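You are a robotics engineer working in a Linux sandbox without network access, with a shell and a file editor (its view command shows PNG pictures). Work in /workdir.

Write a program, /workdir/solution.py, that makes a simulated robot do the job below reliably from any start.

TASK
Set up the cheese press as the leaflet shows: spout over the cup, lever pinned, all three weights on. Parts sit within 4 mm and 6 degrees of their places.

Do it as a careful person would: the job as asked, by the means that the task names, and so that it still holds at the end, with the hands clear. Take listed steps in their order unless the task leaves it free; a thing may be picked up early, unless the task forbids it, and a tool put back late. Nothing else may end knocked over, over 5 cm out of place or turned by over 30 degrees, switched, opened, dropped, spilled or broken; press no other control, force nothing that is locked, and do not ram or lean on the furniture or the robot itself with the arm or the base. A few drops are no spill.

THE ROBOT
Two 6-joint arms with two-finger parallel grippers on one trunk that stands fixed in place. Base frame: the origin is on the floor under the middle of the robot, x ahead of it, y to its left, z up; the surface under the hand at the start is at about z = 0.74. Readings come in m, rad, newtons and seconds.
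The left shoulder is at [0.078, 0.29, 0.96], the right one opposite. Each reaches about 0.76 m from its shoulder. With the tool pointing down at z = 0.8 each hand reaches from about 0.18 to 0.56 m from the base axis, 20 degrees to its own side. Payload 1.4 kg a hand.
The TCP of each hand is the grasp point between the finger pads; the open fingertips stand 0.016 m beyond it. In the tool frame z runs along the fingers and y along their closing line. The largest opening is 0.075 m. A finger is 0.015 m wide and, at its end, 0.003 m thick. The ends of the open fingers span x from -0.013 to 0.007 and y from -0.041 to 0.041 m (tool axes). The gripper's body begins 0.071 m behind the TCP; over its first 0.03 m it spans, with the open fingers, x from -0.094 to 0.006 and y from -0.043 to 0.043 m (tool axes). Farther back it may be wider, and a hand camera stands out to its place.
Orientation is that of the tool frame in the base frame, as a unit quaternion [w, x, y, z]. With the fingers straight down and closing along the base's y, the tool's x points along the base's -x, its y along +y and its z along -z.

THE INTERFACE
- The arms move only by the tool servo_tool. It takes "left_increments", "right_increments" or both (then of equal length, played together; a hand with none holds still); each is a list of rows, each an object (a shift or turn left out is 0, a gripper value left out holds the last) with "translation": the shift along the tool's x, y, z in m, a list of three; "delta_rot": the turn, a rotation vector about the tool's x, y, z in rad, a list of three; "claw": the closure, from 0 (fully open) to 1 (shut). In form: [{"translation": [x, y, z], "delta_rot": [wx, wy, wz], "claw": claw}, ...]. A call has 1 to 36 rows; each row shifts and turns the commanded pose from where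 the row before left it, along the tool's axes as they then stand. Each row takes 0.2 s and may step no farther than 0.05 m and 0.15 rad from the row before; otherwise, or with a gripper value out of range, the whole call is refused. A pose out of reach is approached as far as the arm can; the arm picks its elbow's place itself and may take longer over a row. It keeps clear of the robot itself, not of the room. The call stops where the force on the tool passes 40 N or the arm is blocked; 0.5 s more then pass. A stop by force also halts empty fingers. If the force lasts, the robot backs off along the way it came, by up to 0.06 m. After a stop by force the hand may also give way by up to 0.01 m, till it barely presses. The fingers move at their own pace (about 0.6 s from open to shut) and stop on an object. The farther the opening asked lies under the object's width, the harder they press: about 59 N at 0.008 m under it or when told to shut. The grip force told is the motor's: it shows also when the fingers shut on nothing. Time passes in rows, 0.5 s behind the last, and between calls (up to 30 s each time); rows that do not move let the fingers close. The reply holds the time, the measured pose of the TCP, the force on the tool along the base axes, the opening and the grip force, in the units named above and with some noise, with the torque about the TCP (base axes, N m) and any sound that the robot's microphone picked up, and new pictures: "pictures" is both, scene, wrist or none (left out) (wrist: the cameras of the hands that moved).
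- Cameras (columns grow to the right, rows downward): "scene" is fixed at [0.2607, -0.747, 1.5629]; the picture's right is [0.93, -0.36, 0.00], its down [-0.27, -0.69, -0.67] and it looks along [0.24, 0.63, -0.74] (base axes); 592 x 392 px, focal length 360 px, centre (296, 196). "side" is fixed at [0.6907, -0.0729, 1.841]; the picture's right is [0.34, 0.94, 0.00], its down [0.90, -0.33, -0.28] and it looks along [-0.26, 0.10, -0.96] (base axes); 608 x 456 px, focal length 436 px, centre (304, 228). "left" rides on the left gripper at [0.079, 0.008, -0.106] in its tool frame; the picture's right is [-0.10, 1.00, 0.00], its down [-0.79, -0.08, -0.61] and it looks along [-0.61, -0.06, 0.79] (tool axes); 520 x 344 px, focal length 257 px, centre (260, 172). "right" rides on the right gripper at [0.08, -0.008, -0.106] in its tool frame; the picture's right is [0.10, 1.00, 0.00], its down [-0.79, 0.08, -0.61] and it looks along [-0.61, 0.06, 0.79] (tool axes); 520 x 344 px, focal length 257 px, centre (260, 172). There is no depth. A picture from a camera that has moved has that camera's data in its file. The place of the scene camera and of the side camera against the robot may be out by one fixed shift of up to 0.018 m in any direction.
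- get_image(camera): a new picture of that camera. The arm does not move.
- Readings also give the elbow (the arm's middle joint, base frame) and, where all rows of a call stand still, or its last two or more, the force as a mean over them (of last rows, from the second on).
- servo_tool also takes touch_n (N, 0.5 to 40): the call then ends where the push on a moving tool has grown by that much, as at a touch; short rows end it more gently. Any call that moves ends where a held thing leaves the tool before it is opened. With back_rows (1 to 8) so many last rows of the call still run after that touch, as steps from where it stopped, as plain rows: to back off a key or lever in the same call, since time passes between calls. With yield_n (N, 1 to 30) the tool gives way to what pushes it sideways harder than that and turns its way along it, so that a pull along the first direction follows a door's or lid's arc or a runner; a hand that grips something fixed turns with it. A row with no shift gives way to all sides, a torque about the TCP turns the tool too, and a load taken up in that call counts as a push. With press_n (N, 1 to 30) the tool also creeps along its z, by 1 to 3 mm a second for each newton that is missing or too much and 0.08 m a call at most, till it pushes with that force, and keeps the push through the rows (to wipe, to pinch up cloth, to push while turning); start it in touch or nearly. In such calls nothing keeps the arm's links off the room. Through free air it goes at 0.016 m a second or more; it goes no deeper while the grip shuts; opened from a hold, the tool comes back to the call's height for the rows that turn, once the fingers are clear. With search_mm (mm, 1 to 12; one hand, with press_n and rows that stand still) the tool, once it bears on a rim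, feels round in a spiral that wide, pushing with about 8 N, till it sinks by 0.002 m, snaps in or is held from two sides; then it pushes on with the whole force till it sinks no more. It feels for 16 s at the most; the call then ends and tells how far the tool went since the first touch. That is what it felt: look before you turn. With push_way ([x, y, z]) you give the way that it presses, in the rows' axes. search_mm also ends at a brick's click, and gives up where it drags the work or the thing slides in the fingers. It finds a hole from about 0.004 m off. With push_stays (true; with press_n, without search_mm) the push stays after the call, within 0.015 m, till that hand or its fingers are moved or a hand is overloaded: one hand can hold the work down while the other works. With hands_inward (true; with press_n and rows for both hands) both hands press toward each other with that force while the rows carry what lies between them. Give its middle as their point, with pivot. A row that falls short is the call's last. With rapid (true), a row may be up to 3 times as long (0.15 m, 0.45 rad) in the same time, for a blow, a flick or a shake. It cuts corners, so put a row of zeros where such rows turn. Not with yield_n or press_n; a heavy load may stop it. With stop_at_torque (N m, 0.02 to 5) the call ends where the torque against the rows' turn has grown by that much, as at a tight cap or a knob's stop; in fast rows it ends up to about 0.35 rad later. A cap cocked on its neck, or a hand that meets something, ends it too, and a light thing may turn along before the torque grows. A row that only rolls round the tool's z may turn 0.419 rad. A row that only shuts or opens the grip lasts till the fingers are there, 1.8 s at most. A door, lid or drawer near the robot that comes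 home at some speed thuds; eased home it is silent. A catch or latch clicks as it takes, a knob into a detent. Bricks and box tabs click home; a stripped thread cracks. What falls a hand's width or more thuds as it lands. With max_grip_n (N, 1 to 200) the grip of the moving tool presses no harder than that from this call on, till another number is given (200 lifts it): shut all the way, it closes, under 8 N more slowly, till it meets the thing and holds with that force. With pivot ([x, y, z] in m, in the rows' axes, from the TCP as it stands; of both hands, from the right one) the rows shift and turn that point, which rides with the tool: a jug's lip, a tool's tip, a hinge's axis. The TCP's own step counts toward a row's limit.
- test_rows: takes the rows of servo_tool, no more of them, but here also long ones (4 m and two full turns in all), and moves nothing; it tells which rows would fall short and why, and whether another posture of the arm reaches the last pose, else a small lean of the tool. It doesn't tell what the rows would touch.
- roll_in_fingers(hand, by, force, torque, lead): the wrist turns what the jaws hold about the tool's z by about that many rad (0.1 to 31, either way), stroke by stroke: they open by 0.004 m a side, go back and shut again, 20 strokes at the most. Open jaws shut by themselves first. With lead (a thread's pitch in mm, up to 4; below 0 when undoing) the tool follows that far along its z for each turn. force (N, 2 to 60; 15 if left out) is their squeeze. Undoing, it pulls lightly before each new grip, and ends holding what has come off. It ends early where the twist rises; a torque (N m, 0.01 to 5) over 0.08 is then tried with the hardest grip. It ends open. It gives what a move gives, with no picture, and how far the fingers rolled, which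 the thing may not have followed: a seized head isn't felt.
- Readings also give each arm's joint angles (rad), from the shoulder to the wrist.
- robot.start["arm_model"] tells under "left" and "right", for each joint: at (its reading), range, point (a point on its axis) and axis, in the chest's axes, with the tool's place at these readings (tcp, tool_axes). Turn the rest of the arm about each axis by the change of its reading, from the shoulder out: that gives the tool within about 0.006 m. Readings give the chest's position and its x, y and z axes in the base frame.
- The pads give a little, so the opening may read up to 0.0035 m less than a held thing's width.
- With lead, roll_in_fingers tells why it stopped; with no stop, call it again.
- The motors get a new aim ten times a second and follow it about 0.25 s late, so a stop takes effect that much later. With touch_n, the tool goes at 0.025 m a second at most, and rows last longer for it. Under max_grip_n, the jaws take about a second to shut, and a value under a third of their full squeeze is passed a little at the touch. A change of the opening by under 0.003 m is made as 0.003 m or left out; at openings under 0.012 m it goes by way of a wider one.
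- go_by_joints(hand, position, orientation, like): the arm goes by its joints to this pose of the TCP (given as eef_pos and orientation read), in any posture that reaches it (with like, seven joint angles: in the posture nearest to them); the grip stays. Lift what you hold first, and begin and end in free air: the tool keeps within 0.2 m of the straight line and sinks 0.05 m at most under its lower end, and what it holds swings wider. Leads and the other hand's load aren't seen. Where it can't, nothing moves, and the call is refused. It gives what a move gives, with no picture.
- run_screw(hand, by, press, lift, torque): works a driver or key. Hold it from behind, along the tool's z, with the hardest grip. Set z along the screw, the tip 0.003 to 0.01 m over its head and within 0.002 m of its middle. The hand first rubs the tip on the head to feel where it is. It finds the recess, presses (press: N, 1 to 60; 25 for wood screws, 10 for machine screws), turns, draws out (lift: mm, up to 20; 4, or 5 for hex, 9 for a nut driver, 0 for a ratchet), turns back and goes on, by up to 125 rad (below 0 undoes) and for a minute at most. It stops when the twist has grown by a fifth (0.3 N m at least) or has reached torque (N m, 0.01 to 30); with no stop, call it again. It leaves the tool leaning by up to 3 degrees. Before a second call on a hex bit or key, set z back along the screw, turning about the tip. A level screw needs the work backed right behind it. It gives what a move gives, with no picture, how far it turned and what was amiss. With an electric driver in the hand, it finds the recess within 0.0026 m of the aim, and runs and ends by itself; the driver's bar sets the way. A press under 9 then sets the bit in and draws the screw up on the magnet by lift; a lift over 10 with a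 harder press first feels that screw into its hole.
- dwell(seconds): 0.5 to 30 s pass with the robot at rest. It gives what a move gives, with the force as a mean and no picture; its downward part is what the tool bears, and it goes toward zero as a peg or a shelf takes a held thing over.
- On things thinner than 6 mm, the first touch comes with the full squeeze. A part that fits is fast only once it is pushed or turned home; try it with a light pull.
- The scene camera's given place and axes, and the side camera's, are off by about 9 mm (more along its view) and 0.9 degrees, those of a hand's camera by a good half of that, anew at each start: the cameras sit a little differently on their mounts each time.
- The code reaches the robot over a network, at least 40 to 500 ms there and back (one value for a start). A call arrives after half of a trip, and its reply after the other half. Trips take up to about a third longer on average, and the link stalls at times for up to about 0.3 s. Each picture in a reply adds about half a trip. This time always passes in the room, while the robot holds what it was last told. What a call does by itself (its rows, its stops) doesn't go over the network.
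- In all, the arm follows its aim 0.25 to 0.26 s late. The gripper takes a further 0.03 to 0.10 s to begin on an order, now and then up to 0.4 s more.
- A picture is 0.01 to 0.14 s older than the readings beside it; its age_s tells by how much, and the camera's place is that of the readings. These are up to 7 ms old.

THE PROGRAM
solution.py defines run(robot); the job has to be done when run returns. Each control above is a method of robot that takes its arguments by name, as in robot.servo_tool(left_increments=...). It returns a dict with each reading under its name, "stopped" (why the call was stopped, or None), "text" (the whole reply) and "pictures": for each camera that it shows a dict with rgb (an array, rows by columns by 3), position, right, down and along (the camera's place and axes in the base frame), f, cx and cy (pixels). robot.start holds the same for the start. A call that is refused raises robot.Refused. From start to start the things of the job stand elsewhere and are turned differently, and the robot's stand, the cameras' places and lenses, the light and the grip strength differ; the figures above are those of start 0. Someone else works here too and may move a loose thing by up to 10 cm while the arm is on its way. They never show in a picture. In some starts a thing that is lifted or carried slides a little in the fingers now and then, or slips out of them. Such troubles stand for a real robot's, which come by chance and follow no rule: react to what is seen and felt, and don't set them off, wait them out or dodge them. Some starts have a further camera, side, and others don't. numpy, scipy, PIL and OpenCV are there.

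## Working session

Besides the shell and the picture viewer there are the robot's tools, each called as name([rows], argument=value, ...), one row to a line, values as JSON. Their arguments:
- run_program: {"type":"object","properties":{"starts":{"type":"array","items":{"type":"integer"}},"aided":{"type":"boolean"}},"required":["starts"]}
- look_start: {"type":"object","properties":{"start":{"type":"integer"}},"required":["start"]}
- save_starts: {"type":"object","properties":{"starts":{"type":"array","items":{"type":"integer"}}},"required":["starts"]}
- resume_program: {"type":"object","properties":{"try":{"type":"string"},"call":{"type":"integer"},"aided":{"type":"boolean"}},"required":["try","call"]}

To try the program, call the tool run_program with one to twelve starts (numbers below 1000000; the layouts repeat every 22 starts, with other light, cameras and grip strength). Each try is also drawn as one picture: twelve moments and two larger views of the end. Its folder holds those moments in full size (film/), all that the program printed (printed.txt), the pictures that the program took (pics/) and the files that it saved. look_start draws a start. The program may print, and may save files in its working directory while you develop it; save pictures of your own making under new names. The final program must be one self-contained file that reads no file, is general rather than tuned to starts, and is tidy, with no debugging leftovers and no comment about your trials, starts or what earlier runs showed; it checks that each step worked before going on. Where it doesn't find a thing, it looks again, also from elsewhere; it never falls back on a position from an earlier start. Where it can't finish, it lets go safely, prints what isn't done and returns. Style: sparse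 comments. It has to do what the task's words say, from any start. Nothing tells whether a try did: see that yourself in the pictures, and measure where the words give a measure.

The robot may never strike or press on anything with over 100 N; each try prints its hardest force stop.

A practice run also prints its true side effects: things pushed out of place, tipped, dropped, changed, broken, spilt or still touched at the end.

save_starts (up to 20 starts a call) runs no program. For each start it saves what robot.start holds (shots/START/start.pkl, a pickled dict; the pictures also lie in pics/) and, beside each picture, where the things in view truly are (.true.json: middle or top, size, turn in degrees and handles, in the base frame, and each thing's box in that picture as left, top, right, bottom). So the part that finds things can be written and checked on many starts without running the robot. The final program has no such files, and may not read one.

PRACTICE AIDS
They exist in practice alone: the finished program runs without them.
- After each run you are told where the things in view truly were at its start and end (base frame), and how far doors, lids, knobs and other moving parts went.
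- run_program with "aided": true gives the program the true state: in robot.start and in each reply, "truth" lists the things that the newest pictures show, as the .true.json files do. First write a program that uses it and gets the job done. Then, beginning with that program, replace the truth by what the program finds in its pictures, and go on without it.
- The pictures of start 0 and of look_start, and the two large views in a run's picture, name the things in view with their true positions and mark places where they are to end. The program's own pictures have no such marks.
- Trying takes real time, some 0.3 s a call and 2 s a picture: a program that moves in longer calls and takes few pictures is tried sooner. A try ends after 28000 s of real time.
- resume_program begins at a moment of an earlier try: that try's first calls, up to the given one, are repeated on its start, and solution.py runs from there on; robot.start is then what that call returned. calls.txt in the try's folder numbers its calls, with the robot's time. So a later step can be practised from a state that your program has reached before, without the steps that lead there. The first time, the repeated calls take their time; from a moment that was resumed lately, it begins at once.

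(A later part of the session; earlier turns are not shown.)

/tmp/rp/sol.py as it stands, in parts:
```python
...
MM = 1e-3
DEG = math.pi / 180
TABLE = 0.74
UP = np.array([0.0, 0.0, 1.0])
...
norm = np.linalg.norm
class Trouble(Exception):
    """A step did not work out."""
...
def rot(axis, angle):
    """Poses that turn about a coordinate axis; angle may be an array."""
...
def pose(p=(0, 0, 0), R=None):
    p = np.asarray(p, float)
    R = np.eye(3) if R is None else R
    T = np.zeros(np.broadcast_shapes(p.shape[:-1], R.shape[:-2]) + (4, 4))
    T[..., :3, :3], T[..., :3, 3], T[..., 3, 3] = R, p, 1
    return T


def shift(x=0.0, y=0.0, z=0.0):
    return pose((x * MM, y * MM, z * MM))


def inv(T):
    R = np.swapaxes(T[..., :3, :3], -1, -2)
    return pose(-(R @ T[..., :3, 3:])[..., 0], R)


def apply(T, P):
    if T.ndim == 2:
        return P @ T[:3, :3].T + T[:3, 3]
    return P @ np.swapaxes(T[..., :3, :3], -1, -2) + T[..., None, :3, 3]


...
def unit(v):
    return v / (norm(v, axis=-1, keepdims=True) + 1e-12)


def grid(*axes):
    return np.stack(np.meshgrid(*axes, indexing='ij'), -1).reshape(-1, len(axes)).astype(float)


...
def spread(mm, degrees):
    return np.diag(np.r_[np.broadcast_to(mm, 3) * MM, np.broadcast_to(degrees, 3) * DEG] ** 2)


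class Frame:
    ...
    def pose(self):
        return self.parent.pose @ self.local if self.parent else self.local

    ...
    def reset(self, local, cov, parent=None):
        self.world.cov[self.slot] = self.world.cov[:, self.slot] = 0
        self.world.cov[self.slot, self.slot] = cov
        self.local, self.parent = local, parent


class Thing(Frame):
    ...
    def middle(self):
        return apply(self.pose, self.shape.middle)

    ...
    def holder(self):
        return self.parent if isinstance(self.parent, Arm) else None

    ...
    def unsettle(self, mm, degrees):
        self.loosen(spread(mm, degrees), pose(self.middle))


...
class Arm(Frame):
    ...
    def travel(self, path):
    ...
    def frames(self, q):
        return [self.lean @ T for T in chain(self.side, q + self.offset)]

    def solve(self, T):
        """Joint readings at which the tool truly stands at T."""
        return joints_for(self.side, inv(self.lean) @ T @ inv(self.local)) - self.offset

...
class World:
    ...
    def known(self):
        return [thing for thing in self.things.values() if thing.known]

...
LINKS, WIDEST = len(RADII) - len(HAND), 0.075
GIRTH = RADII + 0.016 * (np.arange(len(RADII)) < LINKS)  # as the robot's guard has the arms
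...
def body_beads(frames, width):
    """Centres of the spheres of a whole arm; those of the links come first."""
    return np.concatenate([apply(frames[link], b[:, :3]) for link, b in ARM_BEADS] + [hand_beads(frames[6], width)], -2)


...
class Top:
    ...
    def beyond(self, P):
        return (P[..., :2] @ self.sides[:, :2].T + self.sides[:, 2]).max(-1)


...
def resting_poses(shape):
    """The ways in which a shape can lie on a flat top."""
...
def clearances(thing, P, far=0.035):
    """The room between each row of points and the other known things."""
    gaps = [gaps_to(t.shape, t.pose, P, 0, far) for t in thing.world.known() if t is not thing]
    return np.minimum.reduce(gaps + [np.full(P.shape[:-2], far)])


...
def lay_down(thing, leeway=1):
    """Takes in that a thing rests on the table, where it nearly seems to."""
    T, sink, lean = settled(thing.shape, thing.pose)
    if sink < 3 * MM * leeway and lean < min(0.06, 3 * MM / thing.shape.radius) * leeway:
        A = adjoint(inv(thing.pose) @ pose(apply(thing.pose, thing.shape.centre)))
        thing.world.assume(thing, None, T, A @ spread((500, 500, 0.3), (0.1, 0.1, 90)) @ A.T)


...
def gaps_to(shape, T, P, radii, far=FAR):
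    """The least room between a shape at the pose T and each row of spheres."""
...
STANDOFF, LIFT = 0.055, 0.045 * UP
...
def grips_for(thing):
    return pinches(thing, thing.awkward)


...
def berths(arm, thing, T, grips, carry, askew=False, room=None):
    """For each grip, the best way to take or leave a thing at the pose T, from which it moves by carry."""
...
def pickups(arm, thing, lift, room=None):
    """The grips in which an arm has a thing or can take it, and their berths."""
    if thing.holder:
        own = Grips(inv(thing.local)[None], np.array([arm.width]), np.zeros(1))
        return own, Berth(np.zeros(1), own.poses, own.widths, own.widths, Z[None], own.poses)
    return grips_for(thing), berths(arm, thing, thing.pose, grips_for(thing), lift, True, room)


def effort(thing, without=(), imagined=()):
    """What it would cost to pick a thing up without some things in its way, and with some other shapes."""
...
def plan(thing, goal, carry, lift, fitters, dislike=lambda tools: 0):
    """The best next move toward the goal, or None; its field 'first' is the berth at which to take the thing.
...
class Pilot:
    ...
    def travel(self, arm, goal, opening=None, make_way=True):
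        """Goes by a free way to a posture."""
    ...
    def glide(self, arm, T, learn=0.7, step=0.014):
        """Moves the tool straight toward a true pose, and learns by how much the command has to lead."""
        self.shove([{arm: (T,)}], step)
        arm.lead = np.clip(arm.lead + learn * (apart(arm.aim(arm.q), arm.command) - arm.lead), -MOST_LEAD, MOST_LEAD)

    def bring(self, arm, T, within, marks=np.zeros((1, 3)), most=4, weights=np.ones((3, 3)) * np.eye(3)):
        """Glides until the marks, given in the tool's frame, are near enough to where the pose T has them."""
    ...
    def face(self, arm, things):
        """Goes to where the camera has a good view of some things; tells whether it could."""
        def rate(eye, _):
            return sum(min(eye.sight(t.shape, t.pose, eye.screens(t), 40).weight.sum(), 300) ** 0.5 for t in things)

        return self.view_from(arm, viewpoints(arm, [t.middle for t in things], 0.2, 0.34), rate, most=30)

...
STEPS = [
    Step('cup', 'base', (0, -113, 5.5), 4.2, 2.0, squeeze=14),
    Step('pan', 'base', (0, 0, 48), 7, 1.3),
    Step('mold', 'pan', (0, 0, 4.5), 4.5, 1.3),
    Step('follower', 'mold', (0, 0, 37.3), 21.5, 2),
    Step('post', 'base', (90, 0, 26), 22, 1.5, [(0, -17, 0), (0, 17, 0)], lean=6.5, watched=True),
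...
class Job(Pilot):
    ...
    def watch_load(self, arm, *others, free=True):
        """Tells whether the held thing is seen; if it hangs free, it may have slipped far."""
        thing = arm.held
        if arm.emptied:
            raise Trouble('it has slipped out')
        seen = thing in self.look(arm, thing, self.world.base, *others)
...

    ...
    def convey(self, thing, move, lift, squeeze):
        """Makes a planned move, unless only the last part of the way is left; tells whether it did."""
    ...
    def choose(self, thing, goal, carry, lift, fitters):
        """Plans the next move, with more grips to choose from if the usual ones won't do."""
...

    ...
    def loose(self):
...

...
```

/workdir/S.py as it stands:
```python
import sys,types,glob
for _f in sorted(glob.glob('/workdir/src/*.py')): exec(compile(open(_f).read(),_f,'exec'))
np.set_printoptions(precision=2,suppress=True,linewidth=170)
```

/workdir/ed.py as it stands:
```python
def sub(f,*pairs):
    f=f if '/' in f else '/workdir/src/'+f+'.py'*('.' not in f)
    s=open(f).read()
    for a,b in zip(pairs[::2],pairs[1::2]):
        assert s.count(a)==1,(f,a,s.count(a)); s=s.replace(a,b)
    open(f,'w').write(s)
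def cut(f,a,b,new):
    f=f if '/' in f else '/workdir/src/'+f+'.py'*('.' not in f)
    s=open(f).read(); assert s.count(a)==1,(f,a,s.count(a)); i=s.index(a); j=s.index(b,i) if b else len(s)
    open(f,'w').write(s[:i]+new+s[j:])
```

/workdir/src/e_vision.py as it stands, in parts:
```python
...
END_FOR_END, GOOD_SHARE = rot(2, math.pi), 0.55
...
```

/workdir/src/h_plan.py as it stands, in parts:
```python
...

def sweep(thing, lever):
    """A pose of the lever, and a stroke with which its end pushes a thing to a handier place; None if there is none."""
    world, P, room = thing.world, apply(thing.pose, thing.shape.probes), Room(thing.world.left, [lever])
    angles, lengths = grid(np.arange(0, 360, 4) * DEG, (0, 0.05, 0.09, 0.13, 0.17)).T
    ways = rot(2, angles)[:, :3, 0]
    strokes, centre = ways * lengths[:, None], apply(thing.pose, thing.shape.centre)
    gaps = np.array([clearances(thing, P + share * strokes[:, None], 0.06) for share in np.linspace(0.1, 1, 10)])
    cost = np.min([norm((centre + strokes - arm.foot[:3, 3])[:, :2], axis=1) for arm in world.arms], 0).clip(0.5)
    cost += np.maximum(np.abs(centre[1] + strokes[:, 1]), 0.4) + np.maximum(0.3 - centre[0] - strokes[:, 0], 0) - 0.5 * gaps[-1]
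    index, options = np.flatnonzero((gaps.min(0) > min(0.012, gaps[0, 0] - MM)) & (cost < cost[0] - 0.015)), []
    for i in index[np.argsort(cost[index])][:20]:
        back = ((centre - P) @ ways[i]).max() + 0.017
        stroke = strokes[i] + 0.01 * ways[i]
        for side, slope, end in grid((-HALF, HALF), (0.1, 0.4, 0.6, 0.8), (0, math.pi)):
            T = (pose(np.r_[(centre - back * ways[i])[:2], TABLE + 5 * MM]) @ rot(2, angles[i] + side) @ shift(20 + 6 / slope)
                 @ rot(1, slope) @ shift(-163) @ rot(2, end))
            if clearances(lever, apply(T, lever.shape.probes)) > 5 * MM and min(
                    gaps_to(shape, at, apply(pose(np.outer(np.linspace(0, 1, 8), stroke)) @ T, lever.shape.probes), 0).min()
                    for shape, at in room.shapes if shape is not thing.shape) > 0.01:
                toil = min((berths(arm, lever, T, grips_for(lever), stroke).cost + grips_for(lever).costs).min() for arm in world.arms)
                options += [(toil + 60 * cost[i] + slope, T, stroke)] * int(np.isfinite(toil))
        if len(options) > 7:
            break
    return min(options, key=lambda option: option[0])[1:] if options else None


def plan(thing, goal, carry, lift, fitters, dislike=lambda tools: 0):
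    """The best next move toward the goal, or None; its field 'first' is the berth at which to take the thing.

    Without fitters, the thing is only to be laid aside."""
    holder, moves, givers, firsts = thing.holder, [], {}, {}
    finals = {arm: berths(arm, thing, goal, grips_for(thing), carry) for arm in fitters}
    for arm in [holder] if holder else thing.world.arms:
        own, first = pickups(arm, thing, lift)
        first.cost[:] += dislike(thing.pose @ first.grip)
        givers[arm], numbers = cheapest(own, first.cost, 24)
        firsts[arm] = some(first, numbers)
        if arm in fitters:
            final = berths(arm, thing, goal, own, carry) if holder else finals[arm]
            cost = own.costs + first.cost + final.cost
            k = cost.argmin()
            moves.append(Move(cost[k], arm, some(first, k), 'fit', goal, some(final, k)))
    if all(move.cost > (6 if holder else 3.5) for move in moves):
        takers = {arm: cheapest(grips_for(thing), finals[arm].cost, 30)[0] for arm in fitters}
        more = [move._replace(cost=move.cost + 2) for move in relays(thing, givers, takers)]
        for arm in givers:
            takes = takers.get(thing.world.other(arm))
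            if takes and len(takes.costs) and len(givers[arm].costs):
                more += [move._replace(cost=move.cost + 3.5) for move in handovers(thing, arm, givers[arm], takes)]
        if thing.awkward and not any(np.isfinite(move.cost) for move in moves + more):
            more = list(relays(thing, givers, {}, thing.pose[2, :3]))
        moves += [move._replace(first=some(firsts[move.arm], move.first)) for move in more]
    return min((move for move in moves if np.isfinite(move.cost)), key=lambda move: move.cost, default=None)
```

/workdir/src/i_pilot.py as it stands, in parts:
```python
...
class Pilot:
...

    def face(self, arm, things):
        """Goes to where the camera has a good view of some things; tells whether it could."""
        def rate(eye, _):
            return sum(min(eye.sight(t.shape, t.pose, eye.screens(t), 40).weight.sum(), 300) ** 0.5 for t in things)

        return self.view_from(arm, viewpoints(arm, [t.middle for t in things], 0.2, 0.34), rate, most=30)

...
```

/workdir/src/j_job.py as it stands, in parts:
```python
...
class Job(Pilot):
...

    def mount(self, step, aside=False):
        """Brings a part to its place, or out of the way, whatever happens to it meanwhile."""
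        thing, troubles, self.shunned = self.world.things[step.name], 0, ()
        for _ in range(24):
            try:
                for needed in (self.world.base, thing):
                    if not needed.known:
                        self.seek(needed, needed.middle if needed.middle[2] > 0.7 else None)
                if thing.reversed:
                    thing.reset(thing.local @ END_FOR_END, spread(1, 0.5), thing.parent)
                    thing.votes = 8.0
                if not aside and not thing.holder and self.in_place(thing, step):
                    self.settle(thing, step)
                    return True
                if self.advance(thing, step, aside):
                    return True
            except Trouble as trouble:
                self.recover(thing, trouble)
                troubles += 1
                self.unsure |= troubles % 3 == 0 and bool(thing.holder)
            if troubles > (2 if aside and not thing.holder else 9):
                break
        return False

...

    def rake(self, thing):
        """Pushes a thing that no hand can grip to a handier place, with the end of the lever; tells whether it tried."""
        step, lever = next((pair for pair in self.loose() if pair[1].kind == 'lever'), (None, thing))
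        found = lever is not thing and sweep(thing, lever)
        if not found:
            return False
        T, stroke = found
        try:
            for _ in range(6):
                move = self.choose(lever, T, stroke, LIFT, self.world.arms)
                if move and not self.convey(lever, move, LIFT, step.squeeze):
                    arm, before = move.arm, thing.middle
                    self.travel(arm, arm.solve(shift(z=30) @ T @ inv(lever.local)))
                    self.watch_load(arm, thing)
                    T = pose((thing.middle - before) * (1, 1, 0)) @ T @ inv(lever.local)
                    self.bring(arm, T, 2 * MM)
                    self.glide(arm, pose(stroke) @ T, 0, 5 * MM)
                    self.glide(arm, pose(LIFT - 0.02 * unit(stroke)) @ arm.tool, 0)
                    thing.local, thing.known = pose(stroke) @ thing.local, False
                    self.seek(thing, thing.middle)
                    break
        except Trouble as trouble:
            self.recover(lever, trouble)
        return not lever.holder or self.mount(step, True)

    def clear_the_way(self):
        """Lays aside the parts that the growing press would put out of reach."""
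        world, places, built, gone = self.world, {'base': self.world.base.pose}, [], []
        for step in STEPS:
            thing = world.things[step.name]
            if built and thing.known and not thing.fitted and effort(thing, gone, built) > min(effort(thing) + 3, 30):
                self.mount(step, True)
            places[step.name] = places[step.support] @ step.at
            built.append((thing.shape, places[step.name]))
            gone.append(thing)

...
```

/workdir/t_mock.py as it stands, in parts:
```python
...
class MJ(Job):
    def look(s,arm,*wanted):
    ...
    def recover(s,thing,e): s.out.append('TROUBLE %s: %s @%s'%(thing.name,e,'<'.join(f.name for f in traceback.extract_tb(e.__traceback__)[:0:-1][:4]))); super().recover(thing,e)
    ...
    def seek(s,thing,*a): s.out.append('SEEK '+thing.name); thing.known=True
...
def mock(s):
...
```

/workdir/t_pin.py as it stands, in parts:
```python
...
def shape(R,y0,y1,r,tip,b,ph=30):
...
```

View /workdir/runs/019_start145/film.png

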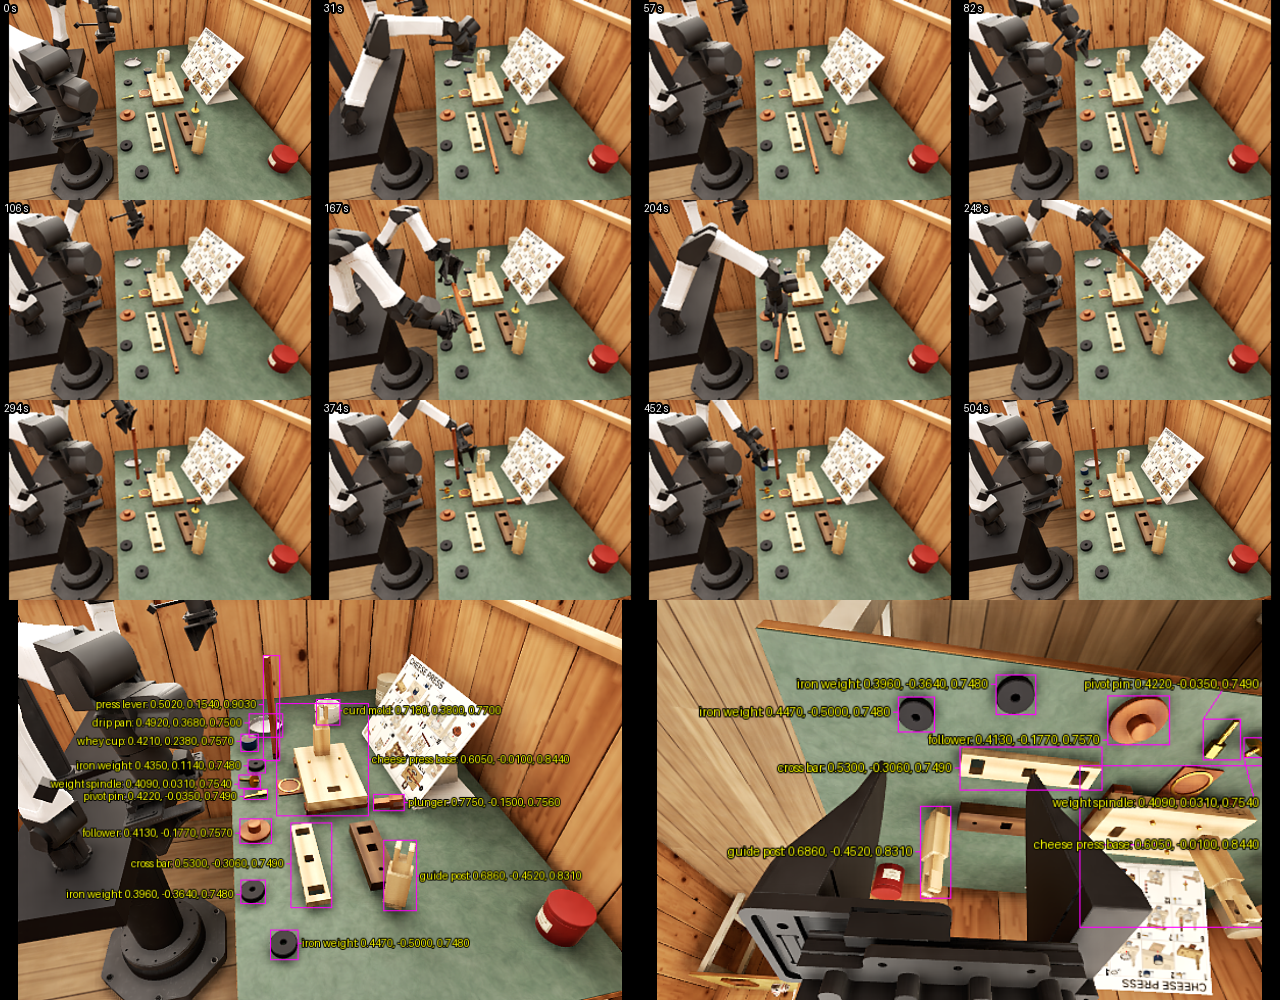

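```bash
cd /workdir && export OMP_NUM_THREADS=1 OPENBLAS_NUM_THREADS=1 && cp -r src /tmp/src_021 && cat > /tmp/e4.py <<'EOF'
from ed import *
cut('h_plan', "def sweep(thing, lever):", "def plan(", '''def strokes_for(thing):
    """Straight pushes that bring a thing on toward a handy place, the best first."""
    shifts = grid(np.arange(-30, 31), np.arange(-30, 31), (0,)) / 100
    at = thing.middle + shifts
    gaps = clearances(thing, apply(thing.pose, thing.shape.probes[::3]) + shifts[:, None])
    gaps = np.minimum(gaps, -0.05 - thing.world.top.beyond(at)).reshape(61, 61)
    crowd = np.clip(1 - gaps / 0.025, 0, 5) ** 2
    far = np.min([norm((at - arm.foot[:3, 3])[:, :2], axis=1) for arm in thing.world.arms], 0).clip(0.55)
    rest, toll = (far + np.maximum(0.32 - at[:, 0], 0)).reshape(61, 61) + 0.1 * crowd, 0.001 + 0.004 * crowd
    for n in range(80):
        rest = np.minimum(rest, cv2.erode(rest, cv2.getStructuringElement(n % 2, (3, 3))) + toll)
    angles, lengths = grid(np.arange(0, 360, 5) * DEG, (0.04, 0.08, 0.13, 0.19)).T
    strokes = rot(2, angles)[:, :3, 0] * lengths[:, None]
    i, j, _ = np.round(30 + 100 * np.multiply.outer(np.linspace(0.1, 1, 12), strokes)).astype(int).transpose(2, 0, 1)
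    gain = rest[30, 30] - rest[i[-1], j[-1]] - 70 * lengths * toll[i, j].mean(0)
    gain[gaps[i, j].min(0) < min(0.004, gaps[30, 30] - 2 * MM)] = 0
    return strokes[np.argsort(-gain)[:(gain > 0).sum()]]


def sweep(thing, lever):
    """A pose of the lever, and a stroke with which its end pushes a thing near its foot; None if there is none."""
    P, centre = apply(thing.pose, thing.shape.probes), apply(thing.pose, thing.shape.centre)
    tall, probes, options = P[:, 2].max() > TABLE + 0.04, lever.shape.probes, []
    flank = grid((-90, 90), (8, 18, 28) + (40, 55) * (not tall), (0,))
    butt = grid((-22, 0, 22) + (158, 180, 202) * (not tall), (48, 60, 72), (-90, 90))
    yaw, slope, roll = np.r_[flank, butt].T * DEG
    attitudes = rot(2, yaw) @ rot(1, slope) @ rot(0, roll) @ shift(z=-10)
    for stroke in strokes_for(thing)[:30:2]:
        way = unit(stroke)
        for T in np.r_[attitudes, attitudes @ END_FOR_END]:
            T = rot(2, math.atan2(way[1], way[0])) @ T
            L = apply(T, probes)
            floor = L[:, 2].min()
            T = pose(np.r_[(centre - L[L[:, 2] < floor + 9 * MM].mean(0))[:2], TABLE + MM - floor]) @ T
            backs = pose(-np.outer(np.arange(0.01, 0.12, 0.003), way)) @ T
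            T = backs[np.argmax(gaps_to(thing.shape, thing.pose, apply(backs, probes), 0) > 0.01)]
            path = apply(pose(np.outer(np.linspace(0, 1, 8), stroke + 0.01 * way)) @ T, probes)
            if min(gaps_to(t.shape, t.pose, path, 0).min() for t in thing.world.known() if t not in (thing, lever)) > 8 * MM:
                toil = 5 * bool(lever.holder) + min(
                    (berths(arm, lever, T, grips_for(lever), stroke).cost + grips_for(lever).costs).min() for arm in thing.world.arms)
                if lever.holder:
                    toil = min(toil, berths(lever.holder, lever, T, pickups(lever.holder, lever, LIFT)[0], stroke).cost[0])
                options += [(toil - 20 * norm(stroke), T, stroke)] * int(np.isfinite(toil))
        if len(options) > 12 or any(option[0] < 0 for option in options):
            break
    return min(options, key=lambda option: option[0])[1:] if options else None


''')
cut('j_job', "    def rake(self, thing):", "    def clear_the_way", '''    def push(self, thing, lever, T, stroke):
        """Brings the held lever to the pose T behind a thing and makes the first part of a stroke, with the other hand watching."""
        arm, other, before, way = lever.holder, self.world.other(lever.holder), thing.middle, unit(stroke)
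        self.travel(arm, arm.solve(shift(z=25) @ T @ inv(lever.local)))
        self.watch_load(arm, thing)
        path = arm.solve(pose(np.array([0 * way, 0.06 * way])) @ T @ inv(lever.local))
        watched = self.face(other, [thing], (body_beads(arm.frames(path), WIDEST).reshape(-1, 3), np.tile(GIRTH, 2)))
        if watched:
            self.look(other, thing, lever)
        if not thing.known or norm(thing.middle - before) > 0.01:
            raise Trouble('it has moved')
        T = pose((thing.middle - before) * (1, 1, 0)) @ T @ inv(lever.local)
        tip = max(apply(lever.local, grid((-0.163, 0.163), (0,), (0.01,))), key=norm)
        self.bring(arm, shift(z=5) @ T, 2 * MM, tip[None])
        for length in (0.01, 0.03, 0.05):
            self.glide(arm, pose(length * way) @ T, 0.4, 3 * MM)
        self.glide(arm, pose(0.03 * way + 0.02 * UP) @ T, 0)
        thing.local = pose(0.04 * way) @ thing.local
        thing.unsettle((5, 5, 0), (0, 0, 15))
        thing.known = watched and thing in self.look(other, thing) and thing.share > GOOD_SHARE

    def rake(self, thing):
        """Pushes a thing that no hand can grip to a handier place, with the end of the lever; tells whether it is there."""
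        step, lever = next((pair for pair in self.loose() if pair[1].kind == 'lever'), (None, thing))
        for _ in range(30 * (lever is not thing)):
            try:
                self.locate(lever, thing)
                found = effort(thing, [other for _, other in self.loose()]) > 5 and sweep(thing, lever)
                move = found and self.choose(lever, *found, LIFT, self.world.arms)
                if not move:
                    break
                if not self.convey(lever, move, LIFT, step.squeeze):
                    self.push(thing, lever, *found)
            except Trouble as trouble:
                self.recover(lever, trouble)
        return lever is not thing and bool(lever.holder) and self.mount(step, True)

''')
sub('j_job', '''                for needed in (self.world.base, thing):
                    if not needed.known:
                        self.seek(needed, needed.middle if needed.middle[2] > 0.7 else None)
''', '''                self.locate(thing)
''', '''    def mount(self, step, aside=False):''', '''    def locate(self, *things):
        for thing in (self.world.base, *things):
            if not thing.known:
                self.seek(thing, thing.middle if thing.middle[2] > 0.7 else None)

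    def mount(self, step, aside=False):''')
sub('i_pilot', "def face(self, arm, things):", "def face(self, arm, things, keep_off=None):", "0.2, 0.34), rate, most=30)", "0.2, 0.34), rate, keep_off, 30)")
EOF
python /tmp/e4.py; cat > t_x.py <<'EOF'
from t_mock import *
import S as M, t_mock, dv
t_mock.V=1
j=mock(13); w=j.world; t=w.things['plunger']; lev=w.things['lever']
if os.environ.get('LIE'):
    rests=resting_poses(t.shape); t.reset(pose((.775,-.15+float(os.environ['LIE']),TABLE))@rot(2,.3)@rests[np.argmin(np.abs(rests[:,2,2]))]@pose(-t.shape.middle*[0,0,1]),spread(1,1)); lay_down(t,20)
print(strokes_for(t)[:6], t.middle)
_p=MJ.push
def push(s,thing,lever,T,stroke):
    print('push',lever.holder.name,stroke,'at',thing.middle,'axis',T[:3,0],'y',T[:3,1],'t %.0f cpu %.0f'%(s.robot.clock,time.process_time()),flush=True); _p(s,thing,lever,T,stroke)
MJ.push=push
print(j.mount(STEPS[6],True),t.middle,j.out)
EOF
python t_x.py
```

```text
[[-0.02  0.19  0.  ]
 [ 0.01  0.13  0.  ]
 [ 0.02  0.13  0.  ]
 [ 0.    0.13  0.  ]
 [-0.01  0.13  0.  ]
 [ 0.03  0.13  0.  ]] [ 0.77 -0.03  0.78]
push right [-0.02  0.19  0.  ] at [ 0.77 -0.03  0.78] axis [ 0.06 -0.67  0.74] y [-0.06  0.74  0.67] t 14 cpu 4
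push right [-0.01  0.13  0.  ] at [0.77 0.01 0.78] axis [ 0.04 -0.5   0.87] y [-0.08  0.86  0.5 ] t 45 cpu 6
push right [0.   0.08 0.  ] at [0.76 0.05 0.78] axis [-0.   -0.5   0.87] y [0.   0.87 0.5 ] t 72 cpu 7
push right [0.   0.04 0.  ] at [0.76 0.09 0.78] axis [-0.04 -0.5   0.87] y [0.08 0.86 0.5 ] t 99 cpu 9
True [0.3  0.44 0.78] ['ASIDE plunger', 'take lev r 0', 'ASIDE lever', 'down lev r 124', 'take plu l 150', 'down plu l 165']
```

```bash
cd /workdir && ls && wc -l src/*.py && cat t_x.py
```

```text
S.py
build.py
dev
dv.py
ed.py
ev
ev.sh
ev_pic.py
ev_rec.py
ev_run.py
ev_show.py
ev_slip.py
ex
lf.sh
lg.sh
lv.py
mont.py
pics
pl.py
rl.py
rp.py
runs
shots
solution.py
src
start0
t_all.py
t_cam.py
t_crop.py
t_dbg.py
t_drop.py
t_err.py
t_err2.py
t_find.py
t_fing.py
t_fric.py
t_lab.py
t_low.py
t_mock.py
t_moves.py
t_pin.py
t_plan.py
t_rough.py
t_smoke.py
t_stiff.py
t_stiff2.py
t_survey.py
t_sv2.py
t_track.py
t_x.py
tl.py
v
   173 src/a_geometry.py
   250 src/b_shapes.py
   252 src/c_world.py
    41 src/d_body.py
   365 src/e_vision.py
   260 src/f_search.py
   177 src/g_room.py
   289 src/h_plan.py
   289 src/i_pilot.py
   626 src/j_job.py
  2722 total
from t_mock import *
import S as M, t_mock, dv
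t_mock.V=1
j=mock(13); w=j.world; t=w.things['plunger']; lev=w.things['lever']
if os.environ.get('LIE'):
    rests=resting_poses(t.shape); t.reset(pose((.775,-.15+float(os.environ['LIE']),TABLE))@rot(2,.3)@rests[np.argmin(np.abs(rests[:,2,2]))]@pose(-t.shape.middle*[0,0,1]),spread(1,1)); lay_down(t,20)
print(strokes_for(t)[:6], t.middle)
_p=MJ.push
def push(s,thing,lever,T,stroke):
    print('push',lever.holder.name,stroke,'at',thing.middle,'axis',T[:3,0],'y',T[:3,1],'t %.0f cpu %.0f'%(s.robot.clock,time.process_time()),flush=True); _p(s,thing,lever,T,stroke)
MJ.push=push
print(j.mount(STEPS[6],True),t.middle,j.out)
```

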